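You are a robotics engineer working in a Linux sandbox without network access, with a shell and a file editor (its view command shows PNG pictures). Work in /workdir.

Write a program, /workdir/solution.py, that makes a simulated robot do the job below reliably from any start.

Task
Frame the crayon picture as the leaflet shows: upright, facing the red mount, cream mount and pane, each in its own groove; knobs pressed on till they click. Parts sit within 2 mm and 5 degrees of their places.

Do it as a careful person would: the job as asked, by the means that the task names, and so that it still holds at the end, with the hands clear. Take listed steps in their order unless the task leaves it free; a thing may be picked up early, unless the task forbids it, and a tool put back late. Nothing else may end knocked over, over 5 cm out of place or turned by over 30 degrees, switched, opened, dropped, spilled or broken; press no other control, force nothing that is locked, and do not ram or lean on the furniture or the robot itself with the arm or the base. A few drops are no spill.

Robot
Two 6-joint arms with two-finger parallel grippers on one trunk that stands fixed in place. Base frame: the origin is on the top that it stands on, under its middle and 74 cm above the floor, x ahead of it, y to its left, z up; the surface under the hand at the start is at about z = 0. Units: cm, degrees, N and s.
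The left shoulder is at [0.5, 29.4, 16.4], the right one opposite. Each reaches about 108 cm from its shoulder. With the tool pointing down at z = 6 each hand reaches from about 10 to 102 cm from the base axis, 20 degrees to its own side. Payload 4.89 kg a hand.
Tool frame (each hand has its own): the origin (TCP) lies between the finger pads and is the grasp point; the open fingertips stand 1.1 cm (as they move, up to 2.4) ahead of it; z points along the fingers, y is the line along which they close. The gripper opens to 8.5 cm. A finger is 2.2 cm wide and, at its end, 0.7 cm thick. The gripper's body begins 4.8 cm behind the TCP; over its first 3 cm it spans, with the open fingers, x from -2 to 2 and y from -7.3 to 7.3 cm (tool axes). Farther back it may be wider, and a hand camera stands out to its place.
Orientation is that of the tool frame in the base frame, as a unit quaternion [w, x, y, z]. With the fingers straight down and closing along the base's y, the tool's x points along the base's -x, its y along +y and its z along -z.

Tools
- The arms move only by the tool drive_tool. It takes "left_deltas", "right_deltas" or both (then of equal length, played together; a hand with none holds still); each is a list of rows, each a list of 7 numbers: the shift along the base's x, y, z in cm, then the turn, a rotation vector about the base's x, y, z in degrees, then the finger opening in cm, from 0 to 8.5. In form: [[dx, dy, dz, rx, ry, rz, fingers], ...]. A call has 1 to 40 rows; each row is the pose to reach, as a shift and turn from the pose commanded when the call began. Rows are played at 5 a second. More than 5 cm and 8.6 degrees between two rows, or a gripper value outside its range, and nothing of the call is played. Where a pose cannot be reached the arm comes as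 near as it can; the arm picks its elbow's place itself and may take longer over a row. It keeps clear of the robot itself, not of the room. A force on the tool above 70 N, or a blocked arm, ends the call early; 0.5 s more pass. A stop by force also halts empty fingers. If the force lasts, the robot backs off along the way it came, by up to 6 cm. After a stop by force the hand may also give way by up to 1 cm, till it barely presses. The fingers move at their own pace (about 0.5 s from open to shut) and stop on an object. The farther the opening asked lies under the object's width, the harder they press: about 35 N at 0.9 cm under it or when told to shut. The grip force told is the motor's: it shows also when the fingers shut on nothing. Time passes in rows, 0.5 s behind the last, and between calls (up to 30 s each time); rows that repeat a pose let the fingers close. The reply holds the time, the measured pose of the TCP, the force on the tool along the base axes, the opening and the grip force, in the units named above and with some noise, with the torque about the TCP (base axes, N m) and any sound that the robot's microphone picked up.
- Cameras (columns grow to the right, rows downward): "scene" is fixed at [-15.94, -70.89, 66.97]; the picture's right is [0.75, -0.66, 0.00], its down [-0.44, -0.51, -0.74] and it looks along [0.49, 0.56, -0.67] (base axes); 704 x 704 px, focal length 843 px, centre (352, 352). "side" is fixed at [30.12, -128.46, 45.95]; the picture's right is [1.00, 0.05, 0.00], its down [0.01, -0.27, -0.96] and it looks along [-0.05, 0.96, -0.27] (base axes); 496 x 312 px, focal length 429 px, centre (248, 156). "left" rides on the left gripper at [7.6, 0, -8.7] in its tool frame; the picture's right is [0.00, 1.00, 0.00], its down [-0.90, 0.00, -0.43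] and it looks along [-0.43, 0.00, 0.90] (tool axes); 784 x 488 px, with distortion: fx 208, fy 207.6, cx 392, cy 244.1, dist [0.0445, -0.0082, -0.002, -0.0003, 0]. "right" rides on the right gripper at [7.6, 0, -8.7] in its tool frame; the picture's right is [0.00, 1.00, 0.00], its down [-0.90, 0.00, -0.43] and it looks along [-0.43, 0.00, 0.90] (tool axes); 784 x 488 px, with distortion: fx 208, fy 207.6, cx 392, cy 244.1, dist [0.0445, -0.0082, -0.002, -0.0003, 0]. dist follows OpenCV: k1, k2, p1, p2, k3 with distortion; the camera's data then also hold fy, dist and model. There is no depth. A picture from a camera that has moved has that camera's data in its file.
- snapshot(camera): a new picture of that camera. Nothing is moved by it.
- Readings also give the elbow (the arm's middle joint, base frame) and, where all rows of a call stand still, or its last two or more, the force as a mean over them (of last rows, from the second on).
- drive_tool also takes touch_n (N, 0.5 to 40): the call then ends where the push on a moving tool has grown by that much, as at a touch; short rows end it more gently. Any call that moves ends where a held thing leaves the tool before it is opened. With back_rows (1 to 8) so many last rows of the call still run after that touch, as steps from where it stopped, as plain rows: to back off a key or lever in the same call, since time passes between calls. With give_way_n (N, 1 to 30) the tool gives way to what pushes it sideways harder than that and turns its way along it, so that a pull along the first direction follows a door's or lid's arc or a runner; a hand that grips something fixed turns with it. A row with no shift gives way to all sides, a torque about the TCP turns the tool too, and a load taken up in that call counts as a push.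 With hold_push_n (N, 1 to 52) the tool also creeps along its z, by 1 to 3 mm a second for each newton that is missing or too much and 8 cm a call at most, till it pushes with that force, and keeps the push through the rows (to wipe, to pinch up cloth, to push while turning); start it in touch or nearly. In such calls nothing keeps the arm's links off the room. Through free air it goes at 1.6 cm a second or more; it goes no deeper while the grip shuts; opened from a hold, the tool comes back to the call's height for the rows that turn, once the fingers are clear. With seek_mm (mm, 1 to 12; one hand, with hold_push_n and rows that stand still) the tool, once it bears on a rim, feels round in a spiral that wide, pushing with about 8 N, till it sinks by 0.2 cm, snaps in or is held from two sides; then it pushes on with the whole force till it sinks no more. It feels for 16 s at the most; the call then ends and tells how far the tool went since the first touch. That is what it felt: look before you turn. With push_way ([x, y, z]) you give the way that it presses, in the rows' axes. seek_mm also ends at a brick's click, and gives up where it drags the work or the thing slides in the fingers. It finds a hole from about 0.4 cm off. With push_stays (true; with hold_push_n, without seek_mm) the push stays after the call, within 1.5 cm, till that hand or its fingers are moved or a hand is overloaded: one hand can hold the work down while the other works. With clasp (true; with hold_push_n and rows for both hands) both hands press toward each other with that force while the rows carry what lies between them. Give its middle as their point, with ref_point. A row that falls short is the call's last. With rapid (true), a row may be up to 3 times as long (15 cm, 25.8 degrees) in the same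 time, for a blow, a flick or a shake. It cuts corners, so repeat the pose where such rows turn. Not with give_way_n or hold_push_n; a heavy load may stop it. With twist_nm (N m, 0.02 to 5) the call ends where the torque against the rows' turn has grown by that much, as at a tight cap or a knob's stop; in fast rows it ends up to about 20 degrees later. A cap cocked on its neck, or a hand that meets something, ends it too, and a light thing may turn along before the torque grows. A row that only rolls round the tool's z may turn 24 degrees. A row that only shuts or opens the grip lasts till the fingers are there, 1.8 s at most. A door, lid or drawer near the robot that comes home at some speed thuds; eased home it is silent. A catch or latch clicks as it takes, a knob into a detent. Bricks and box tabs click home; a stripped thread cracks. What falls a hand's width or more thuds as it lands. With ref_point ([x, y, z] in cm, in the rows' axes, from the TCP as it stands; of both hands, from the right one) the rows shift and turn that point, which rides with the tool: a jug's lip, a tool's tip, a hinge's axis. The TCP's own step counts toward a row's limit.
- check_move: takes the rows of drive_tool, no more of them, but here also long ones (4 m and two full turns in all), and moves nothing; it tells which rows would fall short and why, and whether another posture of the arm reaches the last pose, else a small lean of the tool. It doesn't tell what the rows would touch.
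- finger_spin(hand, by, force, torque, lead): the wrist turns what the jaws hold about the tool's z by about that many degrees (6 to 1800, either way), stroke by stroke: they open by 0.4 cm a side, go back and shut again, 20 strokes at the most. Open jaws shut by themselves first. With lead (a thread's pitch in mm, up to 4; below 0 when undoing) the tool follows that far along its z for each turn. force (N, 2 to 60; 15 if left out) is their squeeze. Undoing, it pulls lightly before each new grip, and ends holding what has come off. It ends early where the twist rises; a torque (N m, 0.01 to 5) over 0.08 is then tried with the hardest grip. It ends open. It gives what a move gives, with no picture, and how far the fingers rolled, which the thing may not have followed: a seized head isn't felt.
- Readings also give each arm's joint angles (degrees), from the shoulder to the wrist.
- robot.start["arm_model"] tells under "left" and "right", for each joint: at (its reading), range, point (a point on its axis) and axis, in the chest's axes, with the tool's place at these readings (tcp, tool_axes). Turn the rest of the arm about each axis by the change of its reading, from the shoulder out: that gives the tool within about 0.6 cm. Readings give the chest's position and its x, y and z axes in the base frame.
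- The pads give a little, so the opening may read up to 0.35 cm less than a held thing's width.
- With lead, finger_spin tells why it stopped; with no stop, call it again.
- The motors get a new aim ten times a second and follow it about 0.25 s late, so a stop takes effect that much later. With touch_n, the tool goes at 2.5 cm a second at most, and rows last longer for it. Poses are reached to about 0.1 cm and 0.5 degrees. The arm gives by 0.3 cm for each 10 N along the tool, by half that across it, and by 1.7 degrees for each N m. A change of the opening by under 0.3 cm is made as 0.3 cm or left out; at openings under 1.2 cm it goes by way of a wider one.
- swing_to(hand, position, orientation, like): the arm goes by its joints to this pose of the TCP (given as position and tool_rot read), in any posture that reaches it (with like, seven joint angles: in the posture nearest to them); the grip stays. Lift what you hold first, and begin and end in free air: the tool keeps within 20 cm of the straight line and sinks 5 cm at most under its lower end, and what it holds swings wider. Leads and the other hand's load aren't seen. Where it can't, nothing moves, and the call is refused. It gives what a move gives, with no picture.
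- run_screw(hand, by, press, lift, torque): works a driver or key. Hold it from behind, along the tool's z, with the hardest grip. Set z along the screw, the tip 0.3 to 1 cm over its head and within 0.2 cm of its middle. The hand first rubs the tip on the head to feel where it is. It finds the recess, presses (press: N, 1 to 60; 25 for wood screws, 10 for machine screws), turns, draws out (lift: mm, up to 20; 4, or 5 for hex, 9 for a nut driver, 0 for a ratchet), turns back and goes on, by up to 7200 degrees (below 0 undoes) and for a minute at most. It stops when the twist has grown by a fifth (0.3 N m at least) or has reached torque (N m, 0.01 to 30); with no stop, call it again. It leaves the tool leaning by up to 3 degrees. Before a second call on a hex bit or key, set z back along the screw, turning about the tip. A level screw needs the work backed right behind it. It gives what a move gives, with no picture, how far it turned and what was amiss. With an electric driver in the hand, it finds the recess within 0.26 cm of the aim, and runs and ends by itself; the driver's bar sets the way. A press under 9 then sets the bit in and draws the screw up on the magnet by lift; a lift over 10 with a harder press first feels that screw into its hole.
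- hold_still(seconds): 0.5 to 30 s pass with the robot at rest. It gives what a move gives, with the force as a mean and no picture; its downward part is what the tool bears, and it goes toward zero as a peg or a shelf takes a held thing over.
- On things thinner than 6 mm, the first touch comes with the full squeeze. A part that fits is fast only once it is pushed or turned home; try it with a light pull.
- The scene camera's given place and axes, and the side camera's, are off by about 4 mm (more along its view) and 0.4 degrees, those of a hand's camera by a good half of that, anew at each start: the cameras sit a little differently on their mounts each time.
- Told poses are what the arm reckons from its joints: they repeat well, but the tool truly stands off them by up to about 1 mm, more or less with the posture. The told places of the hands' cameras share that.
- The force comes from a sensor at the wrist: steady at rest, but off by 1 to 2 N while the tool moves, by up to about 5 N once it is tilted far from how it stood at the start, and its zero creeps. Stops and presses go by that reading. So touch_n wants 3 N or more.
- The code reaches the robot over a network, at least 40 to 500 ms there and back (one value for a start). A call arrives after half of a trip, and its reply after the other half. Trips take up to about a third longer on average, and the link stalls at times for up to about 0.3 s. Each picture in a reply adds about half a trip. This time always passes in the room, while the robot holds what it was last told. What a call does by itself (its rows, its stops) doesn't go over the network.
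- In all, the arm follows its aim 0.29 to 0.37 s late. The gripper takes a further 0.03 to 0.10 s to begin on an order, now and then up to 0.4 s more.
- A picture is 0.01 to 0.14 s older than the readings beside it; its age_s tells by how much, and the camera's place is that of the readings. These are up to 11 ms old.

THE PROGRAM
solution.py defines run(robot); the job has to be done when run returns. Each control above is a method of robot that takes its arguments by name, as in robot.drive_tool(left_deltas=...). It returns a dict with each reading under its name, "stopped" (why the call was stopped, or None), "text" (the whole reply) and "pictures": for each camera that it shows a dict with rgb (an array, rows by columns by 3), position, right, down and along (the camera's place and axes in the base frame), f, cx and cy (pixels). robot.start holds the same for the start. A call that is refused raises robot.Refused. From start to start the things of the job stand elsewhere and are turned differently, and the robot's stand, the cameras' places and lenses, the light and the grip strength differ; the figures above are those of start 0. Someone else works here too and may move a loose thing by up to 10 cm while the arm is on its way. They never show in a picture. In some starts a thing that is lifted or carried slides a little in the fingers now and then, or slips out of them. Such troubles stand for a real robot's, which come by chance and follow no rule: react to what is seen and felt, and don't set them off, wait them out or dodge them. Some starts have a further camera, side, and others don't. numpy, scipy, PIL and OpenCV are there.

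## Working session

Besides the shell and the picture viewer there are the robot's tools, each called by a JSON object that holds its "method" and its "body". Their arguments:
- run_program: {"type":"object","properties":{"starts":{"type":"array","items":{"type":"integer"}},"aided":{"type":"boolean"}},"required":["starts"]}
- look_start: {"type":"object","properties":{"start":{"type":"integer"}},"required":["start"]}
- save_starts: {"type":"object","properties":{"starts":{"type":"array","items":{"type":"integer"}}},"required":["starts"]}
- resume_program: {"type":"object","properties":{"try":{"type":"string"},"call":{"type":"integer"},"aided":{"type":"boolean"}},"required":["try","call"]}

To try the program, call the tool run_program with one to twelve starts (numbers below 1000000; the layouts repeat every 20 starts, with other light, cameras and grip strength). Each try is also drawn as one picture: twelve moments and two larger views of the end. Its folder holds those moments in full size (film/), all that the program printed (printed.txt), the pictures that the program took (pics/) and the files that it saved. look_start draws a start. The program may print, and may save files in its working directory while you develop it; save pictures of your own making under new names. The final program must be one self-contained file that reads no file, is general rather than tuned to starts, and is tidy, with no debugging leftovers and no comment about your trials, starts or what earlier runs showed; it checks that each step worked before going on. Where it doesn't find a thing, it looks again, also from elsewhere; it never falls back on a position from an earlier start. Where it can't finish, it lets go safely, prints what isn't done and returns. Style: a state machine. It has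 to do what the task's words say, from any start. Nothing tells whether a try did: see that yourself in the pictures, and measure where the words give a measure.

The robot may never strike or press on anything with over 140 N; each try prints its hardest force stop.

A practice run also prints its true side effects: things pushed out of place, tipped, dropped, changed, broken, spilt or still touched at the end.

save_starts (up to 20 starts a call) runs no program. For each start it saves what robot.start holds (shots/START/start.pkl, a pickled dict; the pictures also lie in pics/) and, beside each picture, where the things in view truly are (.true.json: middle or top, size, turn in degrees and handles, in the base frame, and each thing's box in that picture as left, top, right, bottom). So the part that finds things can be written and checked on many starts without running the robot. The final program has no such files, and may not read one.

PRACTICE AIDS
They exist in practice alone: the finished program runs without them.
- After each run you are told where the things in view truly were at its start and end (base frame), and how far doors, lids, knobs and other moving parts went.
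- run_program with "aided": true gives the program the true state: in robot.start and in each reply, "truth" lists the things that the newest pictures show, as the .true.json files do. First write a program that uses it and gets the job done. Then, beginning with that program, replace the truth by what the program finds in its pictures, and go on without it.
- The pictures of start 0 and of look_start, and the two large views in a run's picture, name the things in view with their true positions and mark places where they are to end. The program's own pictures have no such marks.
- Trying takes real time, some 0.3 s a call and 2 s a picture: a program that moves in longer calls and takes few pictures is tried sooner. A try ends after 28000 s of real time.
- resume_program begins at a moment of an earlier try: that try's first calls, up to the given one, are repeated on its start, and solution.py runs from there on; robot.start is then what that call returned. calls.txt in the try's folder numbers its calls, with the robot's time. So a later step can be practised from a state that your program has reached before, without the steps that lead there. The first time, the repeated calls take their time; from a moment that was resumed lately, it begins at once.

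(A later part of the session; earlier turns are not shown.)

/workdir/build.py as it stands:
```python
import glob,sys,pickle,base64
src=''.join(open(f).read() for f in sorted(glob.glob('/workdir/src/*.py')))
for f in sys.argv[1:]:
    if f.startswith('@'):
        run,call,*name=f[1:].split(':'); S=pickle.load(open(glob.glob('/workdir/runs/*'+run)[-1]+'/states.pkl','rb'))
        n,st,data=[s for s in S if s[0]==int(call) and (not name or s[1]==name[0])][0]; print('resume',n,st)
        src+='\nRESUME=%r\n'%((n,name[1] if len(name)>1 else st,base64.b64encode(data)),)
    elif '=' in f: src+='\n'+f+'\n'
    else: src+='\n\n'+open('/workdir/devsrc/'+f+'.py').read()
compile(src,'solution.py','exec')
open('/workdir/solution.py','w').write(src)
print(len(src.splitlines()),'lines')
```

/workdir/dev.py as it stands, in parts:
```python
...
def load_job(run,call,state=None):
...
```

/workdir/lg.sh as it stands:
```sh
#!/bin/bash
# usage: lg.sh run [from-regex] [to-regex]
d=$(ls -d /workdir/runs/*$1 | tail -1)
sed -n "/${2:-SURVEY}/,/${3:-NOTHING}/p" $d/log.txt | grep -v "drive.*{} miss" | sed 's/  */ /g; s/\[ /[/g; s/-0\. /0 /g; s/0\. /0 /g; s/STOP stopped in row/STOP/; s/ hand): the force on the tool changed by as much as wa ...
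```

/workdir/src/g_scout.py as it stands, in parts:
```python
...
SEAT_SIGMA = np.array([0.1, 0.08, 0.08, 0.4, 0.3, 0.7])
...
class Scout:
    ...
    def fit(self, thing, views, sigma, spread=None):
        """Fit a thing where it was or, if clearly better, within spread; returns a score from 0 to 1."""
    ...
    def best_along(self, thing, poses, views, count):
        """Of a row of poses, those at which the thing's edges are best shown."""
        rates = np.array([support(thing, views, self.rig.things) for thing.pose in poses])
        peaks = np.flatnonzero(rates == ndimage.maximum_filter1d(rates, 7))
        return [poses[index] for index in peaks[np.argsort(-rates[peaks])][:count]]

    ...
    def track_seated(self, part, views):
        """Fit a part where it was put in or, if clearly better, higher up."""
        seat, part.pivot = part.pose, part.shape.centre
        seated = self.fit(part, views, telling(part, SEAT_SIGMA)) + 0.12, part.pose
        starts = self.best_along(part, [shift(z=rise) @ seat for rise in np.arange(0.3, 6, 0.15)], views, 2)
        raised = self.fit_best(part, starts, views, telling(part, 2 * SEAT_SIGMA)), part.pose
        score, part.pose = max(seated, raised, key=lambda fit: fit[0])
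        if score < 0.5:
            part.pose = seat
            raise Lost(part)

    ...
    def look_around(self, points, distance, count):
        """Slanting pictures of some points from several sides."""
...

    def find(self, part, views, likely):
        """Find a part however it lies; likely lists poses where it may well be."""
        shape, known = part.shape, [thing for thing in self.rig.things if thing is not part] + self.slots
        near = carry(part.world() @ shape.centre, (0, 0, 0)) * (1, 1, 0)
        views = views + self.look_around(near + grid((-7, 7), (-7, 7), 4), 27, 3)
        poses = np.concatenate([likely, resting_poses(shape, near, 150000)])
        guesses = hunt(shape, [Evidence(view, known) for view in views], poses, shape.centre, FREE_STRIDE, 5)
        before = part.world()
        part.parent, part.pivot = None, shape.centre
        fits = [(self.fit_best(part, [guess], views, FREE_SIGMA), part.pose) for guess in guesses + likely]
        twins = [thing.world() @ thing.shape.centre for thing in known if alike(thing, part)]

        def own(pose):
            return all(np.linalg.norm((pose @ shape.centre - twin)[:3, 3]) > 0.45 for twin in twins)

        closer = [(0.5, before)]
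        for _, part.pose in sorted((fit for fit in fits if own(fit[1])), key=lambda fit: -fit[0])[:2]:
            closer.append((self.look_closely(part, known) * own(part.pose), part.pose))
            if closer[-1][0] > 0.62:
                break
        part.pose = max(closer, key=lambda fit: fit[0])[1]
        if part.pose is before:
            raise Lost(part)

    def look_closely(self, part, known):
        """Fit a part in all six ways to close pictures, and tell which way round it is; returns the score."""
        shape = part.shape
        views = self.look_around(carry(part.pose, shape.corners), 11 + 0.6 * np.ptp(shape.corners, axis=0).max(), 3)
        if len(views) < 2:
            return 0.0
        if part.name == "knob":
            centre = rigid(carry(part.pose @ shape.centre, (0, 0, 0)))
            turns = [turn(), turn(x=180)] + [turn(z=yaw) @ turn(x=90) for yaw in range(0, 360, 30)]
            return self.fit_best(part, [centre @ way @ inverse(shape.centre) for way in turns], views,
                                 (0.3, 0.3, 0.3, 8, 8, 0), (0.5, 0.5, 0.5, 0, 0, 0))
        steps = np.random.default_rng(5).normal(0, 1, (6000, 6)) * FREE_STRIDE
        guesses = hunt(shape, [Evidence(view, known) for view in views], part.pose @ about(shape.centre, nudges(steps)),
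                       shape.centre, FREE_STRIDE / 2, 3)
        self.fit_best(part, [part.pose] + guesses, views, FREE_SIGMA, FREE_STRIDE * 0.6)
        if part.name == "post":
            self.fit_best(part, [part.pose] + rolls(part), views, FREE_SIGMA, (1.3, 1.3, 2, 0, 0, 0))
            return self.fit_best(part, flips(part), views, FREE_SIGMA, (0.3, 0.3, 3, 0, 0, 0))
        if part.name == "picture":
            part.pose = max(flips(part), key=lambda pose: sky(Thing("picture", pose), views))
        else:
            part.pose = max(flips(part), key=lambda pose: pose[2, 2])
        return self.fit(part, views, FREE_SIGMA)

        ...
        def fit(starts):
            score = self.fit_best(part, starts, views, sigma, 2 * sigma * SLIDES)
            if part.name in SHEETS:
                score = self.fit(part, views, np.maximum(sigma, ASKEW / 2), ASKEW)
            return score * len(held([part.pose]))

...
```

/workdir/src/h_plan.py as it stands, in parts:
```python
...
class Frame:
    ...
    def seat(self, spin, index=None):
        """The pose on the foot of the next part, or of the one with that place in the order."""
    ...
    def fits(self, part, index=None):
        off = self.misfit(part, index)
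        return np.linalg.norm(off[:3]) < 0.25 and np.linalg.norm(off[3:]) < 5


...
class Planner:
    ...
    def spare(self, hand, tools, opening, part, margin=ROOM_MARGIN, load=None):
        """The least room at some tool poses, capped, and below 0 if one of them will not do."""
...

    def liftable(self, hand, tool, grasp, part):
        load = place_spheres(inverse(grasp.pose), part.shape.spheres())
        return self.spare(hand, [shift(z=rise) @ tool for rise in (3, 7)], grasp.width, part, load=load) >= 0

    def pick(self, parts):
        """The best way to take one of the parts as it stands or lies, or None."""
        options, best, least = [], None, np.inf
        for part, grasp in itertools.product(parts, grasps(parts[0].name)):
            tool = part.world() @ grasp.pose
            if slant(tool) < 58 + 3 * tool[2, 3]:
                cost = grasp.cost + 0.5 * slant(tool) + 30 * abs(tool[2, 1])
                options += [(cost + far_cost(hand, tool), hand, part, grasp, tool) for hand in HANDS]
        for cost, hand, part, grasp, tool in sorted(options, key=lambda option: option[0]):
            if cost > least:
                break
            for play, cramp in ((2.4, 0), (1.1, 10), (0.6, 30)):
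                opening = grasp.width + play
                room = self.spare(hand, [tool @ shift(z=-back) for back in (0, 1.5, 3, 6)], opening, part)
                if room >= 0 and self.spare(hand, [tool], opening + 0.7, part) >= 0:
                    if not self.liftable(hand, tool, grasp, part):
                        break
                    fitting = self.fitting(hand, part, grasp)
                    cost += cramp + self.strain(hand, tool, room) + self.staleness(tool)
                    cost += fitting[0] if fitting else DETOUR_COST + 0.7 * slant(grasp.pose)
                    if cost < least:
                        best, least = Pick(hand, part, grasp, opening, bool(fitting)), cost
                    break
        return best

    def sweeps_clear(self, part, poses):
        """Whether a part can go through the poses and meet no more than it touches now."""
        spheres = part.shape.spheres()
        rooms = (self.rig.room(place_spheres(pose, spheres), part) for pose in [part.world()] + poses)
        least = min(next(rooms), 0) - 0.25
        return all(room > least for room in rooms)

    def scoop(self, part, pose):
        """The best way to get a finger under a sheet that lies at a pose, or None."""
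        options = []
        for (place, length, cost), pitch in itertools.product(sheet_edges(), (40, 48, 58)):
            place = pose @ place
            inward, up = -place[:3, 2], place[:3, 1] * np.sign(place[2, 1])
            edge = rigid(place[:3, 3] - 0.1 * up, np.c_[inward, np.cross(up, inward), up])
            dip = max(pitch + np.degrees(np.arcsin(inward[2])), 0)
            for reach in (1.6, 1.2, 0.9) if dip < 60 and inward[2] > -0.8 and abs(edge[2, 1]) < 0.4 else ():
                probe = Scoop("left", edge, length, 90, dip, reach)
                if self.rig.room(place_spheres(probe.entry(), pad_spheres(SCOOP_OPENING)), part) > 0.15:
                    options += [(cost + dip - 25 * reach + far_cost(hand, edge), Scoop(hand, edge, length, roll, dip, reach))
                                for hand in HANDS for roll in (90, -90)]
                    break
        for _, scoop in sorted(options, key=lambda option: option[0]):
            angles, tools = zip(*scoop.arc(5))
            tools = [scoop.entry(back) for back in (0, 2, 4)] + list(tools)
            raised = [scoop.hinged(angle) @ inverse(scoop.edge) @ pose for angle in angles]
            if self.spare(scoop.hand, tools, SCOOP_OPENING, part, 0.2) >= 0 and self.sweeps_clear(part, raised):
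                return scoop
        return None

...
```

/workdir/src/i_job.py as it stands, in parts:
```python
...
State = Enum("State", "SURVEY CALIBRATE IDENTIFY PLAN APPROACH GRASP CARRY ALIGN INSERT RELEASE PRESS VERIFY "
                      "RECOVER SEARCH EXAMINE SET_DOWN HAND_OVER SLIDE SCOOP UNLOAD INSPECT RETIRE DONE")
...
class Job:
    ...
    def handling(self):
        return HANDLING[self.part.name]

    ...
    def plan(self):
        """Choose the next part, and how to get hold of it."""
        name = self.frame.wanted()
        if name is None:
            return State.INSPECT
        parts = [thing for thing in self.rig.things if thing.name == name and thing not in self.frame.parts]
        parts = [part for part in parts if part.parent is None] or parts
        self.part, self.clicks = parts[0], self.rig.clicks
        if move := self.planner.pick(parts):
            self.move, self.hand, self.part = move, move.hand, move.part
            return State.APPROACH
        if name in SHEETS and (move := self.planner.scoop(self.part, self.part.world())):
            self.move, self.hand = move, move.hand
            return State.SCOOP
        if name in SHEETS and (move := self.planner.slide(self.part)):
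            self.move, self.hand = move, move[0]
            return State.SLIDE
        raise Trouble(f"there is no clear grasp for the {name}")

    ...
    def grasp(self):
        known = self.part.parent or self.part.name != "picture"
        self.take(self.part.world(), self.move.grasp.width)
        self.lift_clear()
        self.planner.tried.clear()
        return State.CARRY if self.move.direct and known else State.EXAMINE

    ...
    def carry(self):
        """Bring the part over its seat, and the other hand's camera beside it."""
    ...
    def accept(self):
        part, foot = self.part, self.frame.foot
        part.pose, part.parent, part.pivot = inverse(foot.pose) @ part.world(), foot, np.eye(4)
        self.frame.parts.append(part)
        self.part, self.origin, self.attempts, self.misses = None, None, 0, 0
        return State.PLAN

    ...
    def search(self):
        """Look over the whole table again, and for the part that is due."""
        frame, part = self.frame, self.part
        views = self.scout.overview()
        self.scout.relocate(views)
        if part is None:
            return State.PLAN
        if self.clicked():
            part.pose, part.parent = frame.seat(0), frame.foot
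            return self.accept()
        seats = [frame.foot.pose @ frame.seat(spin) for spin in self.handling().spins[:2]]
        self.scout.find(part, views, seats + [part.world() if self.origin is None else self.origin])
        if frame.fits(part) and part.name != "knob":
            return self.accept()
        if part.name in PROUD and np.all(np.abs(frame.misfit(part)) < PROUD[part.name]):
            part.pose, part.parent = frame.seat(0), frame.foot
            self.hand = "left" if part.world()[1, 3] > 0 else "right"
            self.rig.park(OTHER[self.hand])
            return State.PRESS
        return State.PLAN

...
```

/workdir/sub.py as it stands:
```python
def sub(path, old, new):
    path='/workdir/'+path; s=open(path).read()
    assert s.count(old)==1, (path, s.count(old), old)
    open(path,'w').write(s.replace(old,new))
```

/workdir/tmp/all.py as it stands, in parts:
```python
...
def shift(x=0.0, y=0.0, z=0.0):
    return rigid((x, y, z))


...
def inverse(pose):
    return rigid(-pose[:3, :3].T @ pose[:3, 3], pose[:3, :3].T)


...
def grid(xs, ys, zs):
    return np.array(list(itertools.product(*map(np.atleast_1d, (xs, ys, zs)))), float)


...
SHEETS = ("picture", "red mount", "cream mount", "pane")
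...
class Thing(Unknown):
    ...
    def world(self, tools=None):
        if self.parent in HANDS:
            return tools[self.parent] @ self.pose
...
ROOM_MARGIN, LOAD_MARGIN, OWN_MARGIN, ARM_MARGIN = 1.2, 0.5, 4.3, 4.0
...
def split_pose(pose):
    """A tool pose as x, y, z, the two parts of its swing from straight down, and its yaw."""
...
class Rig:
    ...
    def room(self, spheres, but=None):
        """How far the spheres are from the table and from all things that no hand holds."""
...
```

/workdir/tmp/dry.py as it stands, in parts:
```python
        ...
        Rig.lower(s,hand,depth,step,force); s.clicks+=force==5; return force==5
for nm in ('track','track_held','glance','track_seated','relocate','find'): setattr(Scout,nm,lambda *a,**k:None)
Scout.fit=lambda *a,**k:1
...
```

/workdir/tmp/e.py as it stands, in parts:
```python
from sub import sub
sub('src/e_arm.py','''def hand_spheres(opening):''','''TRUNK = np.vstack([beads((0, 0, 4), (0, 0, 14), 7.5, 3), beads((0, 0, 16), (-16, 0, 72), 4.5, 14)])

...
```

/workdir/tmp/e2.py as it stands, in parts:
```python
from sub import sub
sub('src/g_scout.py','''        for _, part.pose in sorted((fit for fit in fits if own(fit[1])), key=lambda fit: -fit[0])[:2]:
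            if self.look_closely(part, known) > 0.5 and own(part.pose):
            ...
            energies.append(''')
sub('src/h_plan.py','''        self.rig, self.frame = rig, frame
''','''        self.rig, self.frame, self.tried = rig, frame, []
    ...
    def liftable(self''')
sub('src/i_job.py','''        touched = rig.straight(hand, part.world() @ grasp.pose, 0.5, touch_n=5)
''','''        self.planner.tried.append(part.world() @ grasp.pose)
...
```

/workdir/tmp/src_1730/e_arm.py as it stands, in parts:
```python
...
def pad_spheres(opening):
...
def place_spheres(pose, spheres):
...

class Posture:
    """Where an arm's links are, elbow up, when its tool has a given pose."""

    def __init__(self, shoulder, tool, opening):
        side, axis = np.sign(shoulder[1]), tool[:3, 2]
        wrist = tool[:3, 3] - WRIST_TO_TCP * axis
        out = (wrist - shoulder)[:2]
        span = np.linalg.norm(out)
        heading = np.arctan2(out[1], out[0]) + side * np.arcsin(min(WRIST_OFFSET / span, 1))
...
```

```bash
cd /workdir && cat > tmp/e3.py <<'EOF'
from sub import sub
sub('src/e_arm.py','''class Posture:''','''def overlap(first, second):
    """How deep two boxes, each a pair of a pose and a box, lie in each other; below 0 if they are apart."""
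    axes = [pose[:3, :3].T for pose, _ in (first, second)]
    axes = np.vstack(axes + [np.cross(axes[0][:, None], axes[1][None]).reshape(-1, 3)])
    lengths = np.linalg.norm(axes, axis=1)
    axes = axes[lengths > 0.02] / lengths[lengths > 0.02, None]
    one, other = (carry(pose, grid(*extent.T)) @ axes.T for pose, extent in (first, second))
    return float(np.minimum(one.max(0) - other.min(0), other.max(0) - one.min(0)).min())


class Posture:''')
sub('src/h_plan.py','''        """Whether a part can go through the poses and meet no more than it touches now."""
        spheres = part.shape.spheres()
        rooms = (self.rig.room(place_spheres(pose, spheres), part) for pose in [part.world()] + poses)
        least = min(next(rooms), 0) - 0.25
        return all(room > least for room in rooms)
''','''        """Whether a part can go through the poses, and into nothing deeper than at the first of them."""
        bulk = part.shape.bulk[0]
        for other in [(thing.world(), extent) for thing in self.rig.things if thing is not part
                      for extent in thing.shape.bulk]:
            allowed = max(overlap((poses[0], bulk), other), 0) + 0.12
            if any(overlap((pose, bulk), other) > allowed for pose in poses[:0:-1]):
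                return False
        return True
''')
sub('src/h_plan.py','''for angle in angles]
            if self.spare''','''for angle in (0,) + angles]
            if self.spare''')
sub('src/h_plan.py','''    def pick(self, parts):
        """The best way to take one of the parts as it stands or lies, or None."""
''','''    def shuts_freely(self, tool, width, opening, part):
        """Whether the fingers have play beside the part, and meet nothing else as they shut."""
        pads = np.vstack([pad_spheres(between) for between in np.arange(opening + 0.7, width, -1.0)])
        return self.rig.room(place_spheres(tool, np.vstack([pads, pad_spheres(width)])), part) > 0.04

    def pick(self, parts, margin):
        """The best way to take one of the parts as it stands or lies, or None."""
''')
sub('src/h_plan.py','''                room = self.spare(hand, [tool @ shift(z=-back) for back in (0, 1.5, 3, 6)], opening, part)
                if room >= 0 and self.spare(hand, [tool], opening + 0.7, part) >= 0:
                    if not self.liftable(hand, tool, grasp, part):
''','''                room = self.spare(hand, [tool @ shift(z=-back) for back in (0, 1.5, 3, 6)], opening, part, margin)
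                if room >= 0 and self.shuts_freely(tool, grasp.width, opening, part):
                    if not self.liftable(hand, tool, grasp, part, margin):
''')
sub('src/h_plan.py','''    def liftable(self, hand, tool, grasp, part):
        load = place_spheres(inverse(grasp.pose), part.shape.spheres())
        return self.spare(hand, [shift(z=rise) @ tool for rise in (3, 7)], grasp.width, part, load=load) >= 0
''','''    def liftable(self, hand, tool, grasp, part, margin):
        load = place_spheres(inverse(grasp.pose), part.shape.spheres())
        return self.spare(hand, [shift(z=rise) @ tool for rise in (3, 7)], grasp.width, part, margin, load) >= 0
''')
sub('src/i_job.py','''        if move := self.planner.pick(parts):
''','''        if move := self.planner.pick(parts, ROOM_MARGIN) or self.planner.pick(parts, ROOM_MARGIN / 4):
''')
sub('src/g_scout.py','''        starts = self.best_along(part, [shift(z=rise) @ seat for rise in np.arange(0.3, 6, 0.15)], views, 2)
''','''        rises = np.arange(2.2 if part.name in SHEETS else 0.3, 6, 0.15)  # any lower, a sheet looks like its neighbours
        starts = self.best_along(part, [shift(z=rise) @ seat for rise in rises], views, 2)
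''')
sub('src/g_scout.py','''    def find(self, part, views, likely):
''','''    def close_views(self, part):
        corners = part.shape.corners
        return self.look_around(carry(part.pose, corners), 11 + 0.6 * np.ptp(corners, axis=0).max(), 3)

    def found_seated(self, part, seat, views):
        """Whether pictures from afar, and then close ones, show a part at its seat."""
        before = part.world()
        part.pose, part.parent, part.pivot = seat, None, part.shape.centre
        if self.fit(part, views, SEAT_SIGMA) > 0.55 and self.fit(part, self.close_views(part), SEAT_SIGMA) > 0.66:
            return True
        part.pose = before
        return False

    def find(self, part, views, likely):
''')
sub('src/g_scout.py','''        shape = part.shape
        views = self.look_around(carry(part.pose, shape.corners), 11 + 0.6 * np.ptp(shape.corners, axis=0).max(), 3)
''','''        shape, views = part.shape, self.close_views(part)
''')
sub('src/g_scout.py','''        def own(pose):
            return all(np.linalg.norm((pose @ shape.centre - twin)[:3, 3]) > 0.45 for twin in twins)
''','''        def possible(pose):
            apart = all(np.linalg.norm((pose @ shape.centre - twin)[:3, 3]) > 0.45 for twin in twins)
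            return apart and carry(pose, shape.corners)[:, 2].min() > -1.2
''')
sub('src/g_scout.py','''if own(fit[1]))''','''if possible(fit[1]))''')
sub('src/g_scout.py','''* own(part.pose)''','''* possible(part.pose)''')
sub('src/i_job.py','''        seats = [frame.foot.pose @ frame.seat(spin) for spin in self.handling().spins[:2]]
        self.scout.find(part, views, seats + [part.world() if self.origin is None else self.origin])
        if frame.fits(part) and part.name != "knob":
            return self.accept()
''','''        if part.name != "knob" and self.scout.found_seated(part, self.seat(), views) and frame.fits(part):
            return self.accept()
        self.scout.find(part, views, [self.seat(), part.world() if self.origin is None else self.origin])
        if part.name != "knob" and frame.fits(part):
            return self.accept()
''')
sub('src/i_job.py','''        self.part, self.origin, self.attempts, self.misses = None, None, 0, 0
''','''        self.part, self.origin, self.spin, self.attempts, self.misses = None, None, 0, 0, 0
''')
EOF
PYTHONPATH=/workdir ./py tmp/e3.py && sed -i "s/'relocate','find')/'relocate','find','found_seated')/" tmp/dry.py && cat > tmp/t1.py <<'EOF'
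from dev import *
import time
for run,call in (('038_start213',131),('038_start201',203),('038_start201',321),('037_start209',None)):
    if call is None:
        S=pickle.load(open(glob.glob('/workdir/runs/*'+run)[-1]+'/states.pkl','rb')); call=[s[0] for s in S if s[1]=='plan'][1]
    job=load_job(run,call,'plan'); job.planner.tried=[]; t0=time.time()
    try: s=job.plan()
    except Trouble as e: print(run,e); continue
    m=job.move
    print(run,call,s.name,job.hand,(split_pose(m.grasp.pose),m.opening,m.direct,split_pose(job.part.world()@m.grasp.pose)) if s is State.APPROACH else m,'%.0fs'%(time.time()-t0))
EOF
./py tmp/t1.py
```

```text
038_start213 131 APPROACH left (array([  9.032,   0.   ,   6.59 ,  -0.   ,  70.   , 180.   ]), 2.6, False, array([ 34.886,  53.547,   7.548, -72.379,   8.719, -63.234])) 5s
038_start201 203 APPROACH right (array([ -7.675,  -0.   ,  10.408,   0.   , -48.   , 180.   ]), 2.6, True, array([ 38.185,  18.786,  10.453,  53.399, -16.999, -65.535])) 3s
038_start201 321 SLIDE right ('right', array([[ 0.98 ,  0.197, -0.   , 50.556],
       [ 0.197, -0.98 , -0.   , 28.165],
       [-0.   ,  0.   , -1.   ,  4.232],
       [ 0.   ,  0.   ,  0.   ,  1.   ]]), array([ 0.296, -1.471,  0.   ])) 1s
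037_start209 80 APPROACH right (array([   0.   ,    1.33 ,    8.516, -110.   ,    0.   ,   90.   ]), 4.4, False, array([ 23.675, -43.933,   4.916,  -7.588,  18.522,  22.386])) 2s
```

```bash
cd /workdir && python3 build.py log
```

```text
2531 lines
```

{"method": "run_program", "body": {"starts": [300,301,302,303,304,305,306,307]}}

```text
start 300: the program ran to its end; ended at 709 s after 322 calls; force stops 0; side effects: none; picture: runs/039_start300/film.png
truly, at the start (base frame, cm): slate frame foot middle [29.9, -5.3, 1.3], turned -180.0 degrees; grooved frame post middle [35.0, -35.1, 8.8], turned -84.0 degrees; grooved frame post middle [35.8, -42.5, 8.8], turned -84.0 degrees; frame top rail middle [28.3, -28.7, 3.3], turned 6.0 degrees; mounted crayon picture middle [23.2, 19.8, 6.7], turned -98.0 degrees; red window mount middle [35.6, 18.1, 6.6], turned -98.0 degrees; cream window mount middle [17.1, 20.6, 6.6], turned -98.0 degrees; acrylic pane middle [29.4, 18.9, 6.6], turned -98.0 degrees; brass frame knob middle [23.1, -36.3, 2.7], turned -84.0 degrees; brass frame knob middle [23.9, -43.8, 2.7], turned -84.0 degrees; picture frame leaflet middle [57.1, -6.3, 13.3], turned -89.0 degrees; sheet board middle [27.3, 19.2, 0.9], turned -98.0 degrees
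truly, at the end (base frame, cm): slate frame foot middle [29.9, -5.3, 1.3], turned -180.0 degrees; grooved frame post middle [38.9, -5.2, 9.4], turned -180.0 degrees; grooved frame post middle [20.9, -5.3, 9.4], turned 0.0 degrees; frame top rail middle [29.9, -5.2, 15.7], turned 0.0 degrees; mounted crayon picture middle [29.9, -6.3, 8.7], turned -180.0 degrees; red window mount middle [29.9, -5.6, 8.7], turned -180.0 degrees; cream window mount middle [29.9, -4.9, 8.7], turned -180.0 degrees; acrylic pane middle [29.9, -4.3, 8.7], turned -180.0 degrees; brass frame knob middle [20.6, -5.3, 17.3], turned -90.0 degrees; brass frame knob middle [39.2, -5.2, 17.3], turned -90.0 degrees; frame parts board middle [29.2, -36.7, 1.6], turned -84.0 degrees; picture frame leaflet middle [57.1, -6.3, 13.3], turned -89.0 degrees
The picture is framed.
mounted 9 clicks 2

start 301: the program ran to its end; ended at 770 s after 316 calls; force stops 0; side effects: none; picture: runs/039_start301/film.png
truly, at the start (base frame, cm): slate frame foot middle [31.3, 2.1, 1.3], turned -24.0 degrees; grooved frame post middle [40.8, -33.3, 8.8], turned -95.0 degrees; grooved frame post middle [40.2, -40.8, 8.8], turned -95.0 degrees; frame top rail middle [35.5, -25.8, 3.3], turned -5.0 degrees; mounted crayon picture middle [30.1, 28.8, 6.7], turned -81.0 degrees; red window mount middle [42.4, 30.7, 6.6], turned -81.0 degrees; cream window mount middle [24.0, 27.9, 6.6], turned -81.0 degrees; acrylic pane middle [36.2, 29.7, 6.6], turned -81.0 degrees; brass frame knob middle [28.9, -32.3, 2.7], turned -95.0 degrees; brass frame knob middle [28.2, -39.8, 2.7], turned -95.0 degrees; picture frame leaflet middle [62.6, 1.7, 13.3], turned -91.0 degrees; frame parts board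 middle [34.8, -33.8, 1.6], turned -95.0 degrees; sheet board middle [34.1, 29.4, 0.9], turned -81.0 degrees
truly, at the end (base frame, cm): slate frame foot middle [31.3, 2.1, 1.3], turned -24.0 degrees; grooved frame post middle [39.5, -1.5, 9.4], turned 157.0 degrees; grooved frame post middle [23.0, 5.7, 9.4], turned -24.0 degrees; frame top rail middle [31.3, 2.1, 15.7], turned -23.0 degrees; mounted crayon picture middle [31.7, 3.1, 8.7], turned -24.0 degrees; red window mount middle [31.4, 2.4, 8.7], turned -24.0 degrees; cream window mount middle [31.2, 1.8, 8.7], turned -24.0 degrees; acrylic pane middle [30.9, 1.2, 8.7], turned -24.0 degrees; brass frame knob middle [22.7, 5.8, 17.3], turned -54.0 degrees; brass frame knob middle [39.8, -1.6, 17.3], turned -84.0 degrees; frame parts board middle [34.8, -33.8, 1.6], turned -95.0 degrees; sheet board middle [34.1, 29.4, 0.9], turned -81.0 degrees
Not done: the red mount is not seen in its place
mounted 9 clicks 2

start 302: the program ran to its end; ended at 739 s after 302 calls; force stops 0; side effects: none; picture: runs/039_start302/film.png
truly, at the start (base frame, cm): slate frame foot middle [28.4, 11.1, 1.3], turned 99.0 degrees; grooved frame post middle [39.8, -20.0, 8.8], turned -93.0 degrees; grooved frame post middle [39.4, -27.4, 8.8], turned -93.0 degrees; frame top rail middle [34.1, -12.7, 3.3], turned -3.0 degrees; mounted crayon picture middle [28.6, 42.9, 6.7], turned -103.0 degrees; red window mount middle [40.7, 40.2, 6.6], turned -103.0 degrees; cream window mount middle [22.6, 44.3, 6.6], turned -103.0 degrees; acrylic pane middle [34.6, 41.6, 6.6], turned -103.0 degrees; brass frame knob middle [27.8, -19.4, 2.7], turned -93.0 degrees; brass frame knob middle [27.4, -26.9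, 2.7], turned -93.0 degrees; picture frame leaflet middle [61.7, 6.4, 13.3], turned -90.0 degrees; frame parts board middle [33.7, -20.7, 1.6], turned -93.0 degrees; sheet board middle [32.5, 42.0, 0.9], turned -103.0 degrees
truly, at the end (base frame, cm): slate frame foot middle [28.4, 11.1, 1.3], turned 99.0 degrees; grooved frame post middle [26.9, 20.0, 9.4], turned -81.0 degrees; grooved frame post middle [29.9, 2.2, 9.4], turned 100.0 degrees; frame top rail middle [28.5, 11.1, 15.7], turned 99.0 degrees; mounted crayon picture middle [29.4, 11.2, 8.7], turned -81.0 degrees; red window mount middle [28.7, 11.1, 8.7], turned -81.0 degrees; cream window mount middle [28.0, 11.0, 8.7], turned -81.0 degrees; acrylic pane middle [27.3, 10.9, 8.7], turned -81.0 degrees; brass frame knob middle [26.9, 20.3, 17.3], turned -51.0 degrees; brass frame knob middle [29.9, 1.9, 17.3], turned -81.0 degrees; sheet board middle [32.5, 42.0, 0.9], turned -103.0 degrees; frame parts board middle [33.7, -20.7, 1.6], turned -93.0 degrees; picture frame leaflet middle [61.7, 6.4, 13.3], turned -90.0 degrees
The picture is framed.
mounted 9 clicks 2

start 303: the program ran to its end; ended at 829 s after 362 calls; force stops 1, the hardest at 73 N; side effects: none; picture: runs/039_start303/film.png
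truly, at the start (base frame, cm): slate frame foot middle [34.8, 0.0, 1.3], turned -92.0 degrees; grooved frame post middle [40.7, -37.6, 8.8], turned -82.0 degrees; grooved frame post middle [41.7, -45.0, 8.8], turned -82.0 degrees; frame top rail middle [33.8, -31.4, 3.3], turned 8.0 degrees; mounted crayon picture middle [28.4, 33.1, 6.7], turned -109.0 degrees; red window mount middle [40.2, 29.0, 6.6], turned -109.0 degrees; cream window mount middle [22.6, 35.1, 6.6], turned -109.0 degrees; acrylic pane middle [34.2, 31.1, 6.6], turned -109.0 degrees; brass frame knob middle [28.8, -39.2, 2.7], turned -82.0 degrees; brass frame knob middle [29.8, -46.6, 2.7], turned -82.0 degrees; frame parts board middle [34.9, -39.4, 1.6], turned -82.0 degrees; picture frame leaflet middle [62.5, -2.5, 13.3], turned -90.0 degrees; sheet board middle [32.2, 31.8, 0.9], turned -109.0 degrees
truly, at the end (base frame, cm): slate frame foot middle [34.7, -0.5, 1.3], turned -92.0 degrees; grooved frame post middle [35.2, 8.4, 9.4], turned -92.0 degrees; grooved frame post middle [34.7, -10.0, 9.5], turned 88.0 degrees; frame top rail middle [33.8, -31.4, 3.3], turned 8.0 degrees; mounted crayon picture middle [36.0, -1.0, 9.2], turned -92.0 degrees; red window mount middle [36.2, 11.5, 5.7], turned -2.0 degrees; cream window mount middle [8.0, -3.9, 7.9], turned -91.0 degrees; acrylic pane middle [18.6, -4.2, 14.2], turned -91.0 degrees; brass frame knob middle [28.8, -39.2, 2.7], turned -82.0 degrees; brass frame knob middle [29.8, -46.6, 2.7], turned -82.0 degrees; frame parts board middle [34.9, -39.4, 1.6], turned -82.0 degrees
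align: the foot is not where it was
recover: the foot is not where it was
recover: the board is not where it was
recover: the foot is not where it was
recover: the foot is not where it was
recover: the board is not where it was
recover: the foot is not where it was
recover: the foot is not where it was
recover: the board is not where it was
recover: the foot is not where it was
recover: the foot is not where it was
recover: the board is not where it was
recover: the board is not where it was
recover: the board is not where it was
unload: the left arm did not arrive (stopped in row 18 (left hand): the force on the tool passed its limit at 73 N (the readings are from after the stop); the commanded pose is now the measured one)
inspect: the foot is not where it was
Not done: the left arm did not arrive (stopped in row 18 (left hand): the force on the tool passed its limit at 73 N (the readings are from after the stop); the commanded pose is now the measured one); the foot is not where it was; the red mount is not put in; the cream mount is not put in; the pane is not put in; the rail is not put in; the knob is not put in; the knob is not put in
mounted 3 clicks 0

start 304: the program ran to its end; ended at 1153 s after 360 calls; force stops 0; side effects: none; picture: runs/039_start304/film.png
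truly, at the start (base frame, cm): slate frame foot middle [30.7, 11.5, 1.3], turned 87.0 degrees; grooved frame post middle [42.8, -28.5, 8.8], turned -81.0 degrees; grooved frame post middle [43.9, -35.9, 8.8], turned -81.0 degrees; frame top rail middle [35.8, -22.5, 3.3], turned 9.0 degrees; mounted crayon picture middle [29.1, 42.3, 6.7], turned -77.0 degrees; red window mount middle [41.3, 45.0, 6.6], turned -77.0 degrees; cream window mount middle [23.1, 41.0, 6.6], turned -77.0 degrees; acrylic pane middle [35.2, 43.7, 6.6], turned -77.0 degrees; brass frame knob middle [30.9, -30.3, 2.7], turned -81.0 degrees; brass frame knob middle [32.1, -37.8, 2.7], turned -81.0 degrees; picture frame leaflet middle [62.5, 7.4, 13.3], turned -92.0 degrees; sheet board middle [33.1, 43.2, 0.9], turned -77.0 degrees; frame parts board middle [37.0, -30.4, 1.6], turned -81.0 degrees
truly, at the end (base frame, cm): slate frame foot middle [30.7, 11.5, 1.3], turned 87.0 degrees; grooved frame post middle [31.2, 20.5, 9.4], turned -94.0 degrees; grooved frame post middle [30.1, 2.5, 9.4], turned 87.0 degrees; frame top rail middle [35.8, -22.5, 3.3], turned 9.0 degrees; mounted crayon picture middle [31.7, 11.5, 8.7], turned -93.0 degrees; red window mount middle [31.0, 11.6, 8.7], turned -93.0 degrees; cream window mount middle [45.9, 3.2, 0.1], turned 85.0 degrees; acrylic pane middle [35.2, 43.7, 6.6], turned -77.0 degrees; brass frame knob middle [30.9, -30.3, 2.7], turned -81.0 degrees; brass frame knob middle [32.1, -37.8, 2.7], turned -81.0 degrees; frame parts board middle [37.0, -30.4, 1.6], turned -81.0 degrees; sheet board middle [33.1, 43.2, 0.9], turned -77.0 degrees; picture frame leaflet middle [62.5, 7.4, 13.3], turned -92.0 degrees
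insert: the cream mount did not go in
insert: the cream mount did not go in
examine: the cream mount is not where it was
examine: the cream mount is not where it was
examine: the cream mount is not where it was
examine: the cream mount is not where it was
examine: the cream mount is not where it was
examine: the cream mount is not where it was
examine: the cream mount is not where it was
examine: the cream mount is not where it was
examine: the cream mount is not where it was
examine: the cream mount is not where it was
examine: the cream mount is not where it was
examine: the cream mount is not where it was
Not done: the cream mount is not put in; the pane is not put in; the rail is not put in; the knob is not put in; the knob is not put in
mounted 4 clicks 0

start 305: the program ran to its end; ended at 1599 s after 568 calls; force stops 0; side effects: none; picture: runs/039_start305/film.png
truly, at the start (base frame, cm): slate frame foot middle [27.4, -3.4, 1.3], turned -99.0 degrees; grooved frame post middle [40.4, -33.1, 8.8], turned -96.0 degrees; grooved frame post middle [39.6, -40.5, 8.8], turned -96.0 degrees; frame top rail middle [35.1, -25.5, 3.3], turned -6.0 degrees; mounted crayon picture middle [30.6, 33.8, 6.7], turned -98.0 degrees; red window mount middle [42.9, 32.1, 6.6], turned -98.0 degrees; cream window mount middle [24.5, 34.7, 6.6], turned -98.0 degrees; acrylic pane middle [36.7, 33.0, 6.6], turned -98.0 degrees; brass frame knob middle [28.4, -31.8, 2.7], turned -96.0 degrees; brass frame knob middle [27.6, -39.3, 2.7], turned -96.0 degrees; picture frame leaflet middle [62.5, -2.5, 13.3], turned -90.0 degrees; sheet board middle [34.6, 33.3, 0.9], turned -98.0 degrees; frame parts board middle [34.3, -33.4, 1.6], turned -96.0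 degrees
truly, at the end (base frame, cm): slate frame foot middle [27.4, -3.4, 1.3], turned -99.0 degrees; grooved frame post middle [28.8, 5.5, 9.4], turned -99.0 degrees; grooved frame post middle [26.0, -12.3, 9.4], turned 81.0 degrees; frame top rail middle [27.5, -3.4, 15.7], turned 81.0 degrees; mounted crayon picture middle [28.4, -3.5, 8.7], turned -99.0 degrees; red window mount middle [27.7, -3.4, 8.7], turned -99.0 degrees; cream window mount middle [27.0, -3.3, 8.7], turned -99.0 degrees; acrylic pane middle [26.3, -3.2, 8.7], turned -99.0 degrees; brass frame knob middle [28.9, 5.7, 17.3], turned -69.0 degrees; brass frame knob middle [25.9, -12.6, 17.3], turned -99.0 degrees; sheet board middle [34.6, 33.3, 0.9], turned -98.0 degrees; frame parts board middle [34.3, -33.4, 1.6], turned -96.0 degrees
approach: the board is not where it was
approach: the board is not where it was
approach: the board is not where it was
align: the foot is not where it was
align: the foot is not where it was
align: the foot is not where it was
align: the foot is not where it was
The picture is framed.
mounted 9 clicks 2

start 306: the program ran to its end; ended at 705 s after 311 calls; force stops 0; side effects: none; picture: runs/039_start306/film.png
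truly, at the start (base frame, cm): slate frame foot middle [39.2, 4.6, 1.3], turned -68.0 degrees; grooved frame post middle [43.7, -35.0, 8.8], turned -95.0 degrees; grooved frame post middle [43.1, -42.5, 8.8], turned -95.0 degrees; frame top rail middle [38.4, -27.5, 3.3], turned -5.0 degrees; mounted crayon picture middle [28.8, 38.2, 6.7], turned -74.0 degrees; red window mount middle [40.8, 41.7, 6.6], turned -74.0 degrees; cream window mount middle [22.9, 36.5, 6.6], turned -74.0 degrees; acrylic pane middle [34.8, 39.9, 6.6], turned -74.0 degrees; brass frame knob middle [31.8, -33.9, 2.7], turned -95.0 degrees; brass frame knob middle [31.1, -41.3, 2.7], turned -95.0 degrees; picture frame leaflet middle [62.0, 1.5, 13.3], turned -90.0 degrees; frame parts board middle [37.7, -35.4, 1.6], turned -95.0 degrees
truly, at the end (base frame, cm): slate frame foot middle [39.2, 4.6, 1.3], turned -68.0 degrees; grooved frame post middle [35.8, 13.0, 9.4], turned -68.0 degrees; grooved frame post middle [42.6, -3.7, 9.4], turned 112.0 degrees; frame top rail middle [39.2, 4.7, 15.7], turned 112.0 degrees; mounted crayon picture middle [40.2, 5.0, 8.7], turned -68.0 degrees; red window mount middle [39.5, 4.7, 8.7], turned -68.0 degrees; cream window mount middle [38.9, 4.5, 8.7], turned -68.0 degrees; acrylic pane middle [38.2, 4.2, 8.7], turned -68.0 degrees; brass frame knob middle [35.7, 13.3, 17.3], turned -8.0 degrees; brass frame knob middle [42.7, -4.0, 17.3], turned -68.0 degrees; frame parts board middle [37.7, -35.4, 1.6], turned -95.0 degrees; sheet board middle [32.7, 39.3, 0.9], turned -74.0 degrees
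The picture is framed.
mounted 9 clicks 2

start 307: the program ran to its end; ended at 789 s after 325 calls; force stops 0; side effects: none; picture: runs/039_start307/film.png
truly, at the start (base frame, cm): slate frame foot middle [35.4, 6.1, 1.3], turned -45.0 degrees; grooved frame post middle [40.4, -27.0, 8.8], turned -96.0 degrees; grooved frame post middle [39.7, -34.5, 8.8], turned -96.0 degrees; frame top rail middle [35.2, -19.5, 3.3], turned -6.0 degrees; mounted crayon picture middle [27.2, 39.3, 6.7], turned -80.0 degrees; red window mount middle [39.4, 41.6, 6.6], turned -80.0 degrees; cream window mount middle [21.2, 38.2, 6.6], turned -80.0 degrees; acrylic pane middle [33.3, 40.4, 6.6], turned -80.0 degrees; brass frame knob middle [28.5, -25.8, 2.7], turned -96.0 degrees; brass frame knob middle [27.7, -33.3, 2.7], turned -96.0 degrees; picture frame leaflet middle [60.8, 9.7, 13.3], turned -92.0 degrees; sheet board middle [31.2, 40.0, 0.9], turned -80.0 degrees; frame parts board middle [34.4, -27.4, 1.6], turned -96.0 degrees
truly, at the end (base frame, cm): slate frame foot middle [35.4, 6.1, 1.3], turned -45.0 degrees; grooved frame post middle [41.8, -0.3, 9.4], turned 135.0 degrees; grooved frame post middle [29.1, 12.5, 9.4], turned -45.0 degrees; frame top rail middle [35.4, 6.1, 15.7], turned -45.0 degrees; mounted crayon picture middle [36.2, 6.8, 8.7], turned -45.0 degrees; red window mount middle [35.7, 6.3, 8.7], turned -45.0 degrees; cream window mount middle [35.2, 5.8, 8.7], turned -45.0 degrees; acrylic pane middle [34.7, 5.3, 8.7], turned -45.0 degrees; brass frame knob middle [28.9, 12.8, 17.3], turned -76.0 degrees; brass frame knob middle [42.0, -0.5, 17.3], turned -76.0 degrees; frame parts board middle [34.4, -27.4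, 1.6], turned -96.0 degrees; picture frame leaflet middle [60.8, 9.7, 13.3], turned -92.0 degrees; sheet board middle [31.2, 40.0, 0.9], turned -80.0 degrees
The picture is framed.
mounted 9 clicks 2
```

```bash
cd /workdir; W=200 ./lg.sh 039_start303 "== PLAN *  *left call" "== RECOVER" | tail -42 | head -50
```

```text
 295.0 == PLAN left call 119 cpu 35
 295.0 plan left red mount grasp [0 0 11.29 0 0 180 ] open 2.6 direct True
 295.0 == APPROACH red mount left call 119 cpu 36
 303.9 fit#115 board [35] 0.92 moved [0.05 -0.04 0 0 0 -0.04]
 303.9 fit#118 red mount [35] 0.84 moved [-0.03 0.24 0 0.99 0 0.04]
 309.6 drive left {'touch_n': 5} miss [-0.01 0.07 0.03 0.19 0.04 -0.11] F [0.2 -0.2 0.2] open 2.60 
 311.3 == GRASP red mount left call 126 cpu 36
 317.7 drive left {'touch_n': 15} rel [29.33 -3.46 -0.09 4.68 -0.78 -17.38] F [-0.3 -0.5 -6.8] open 0.24 
 319.9 == CARRY red mount left call 130 cpu 36
 325.9 fit#122 foot [37] 0.47 moved [-0.1 -0.02 0 0 0 0.1 ]
 325.9 fit#125 board [37] 0.93 moved [0.07 0.05 0 0 0 -0.01]
 330.4 == ALIGN red mount left call 133 cpu 38
 330.4 fit#128 foot [38, 39] 0.00 moved [-0.35 1.02 0.05 0 0 0.35]
 330.4 !! TROUBLE the foot is not where it was
 330.4 == RECOVER red mount left call 135 cpu 38
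```

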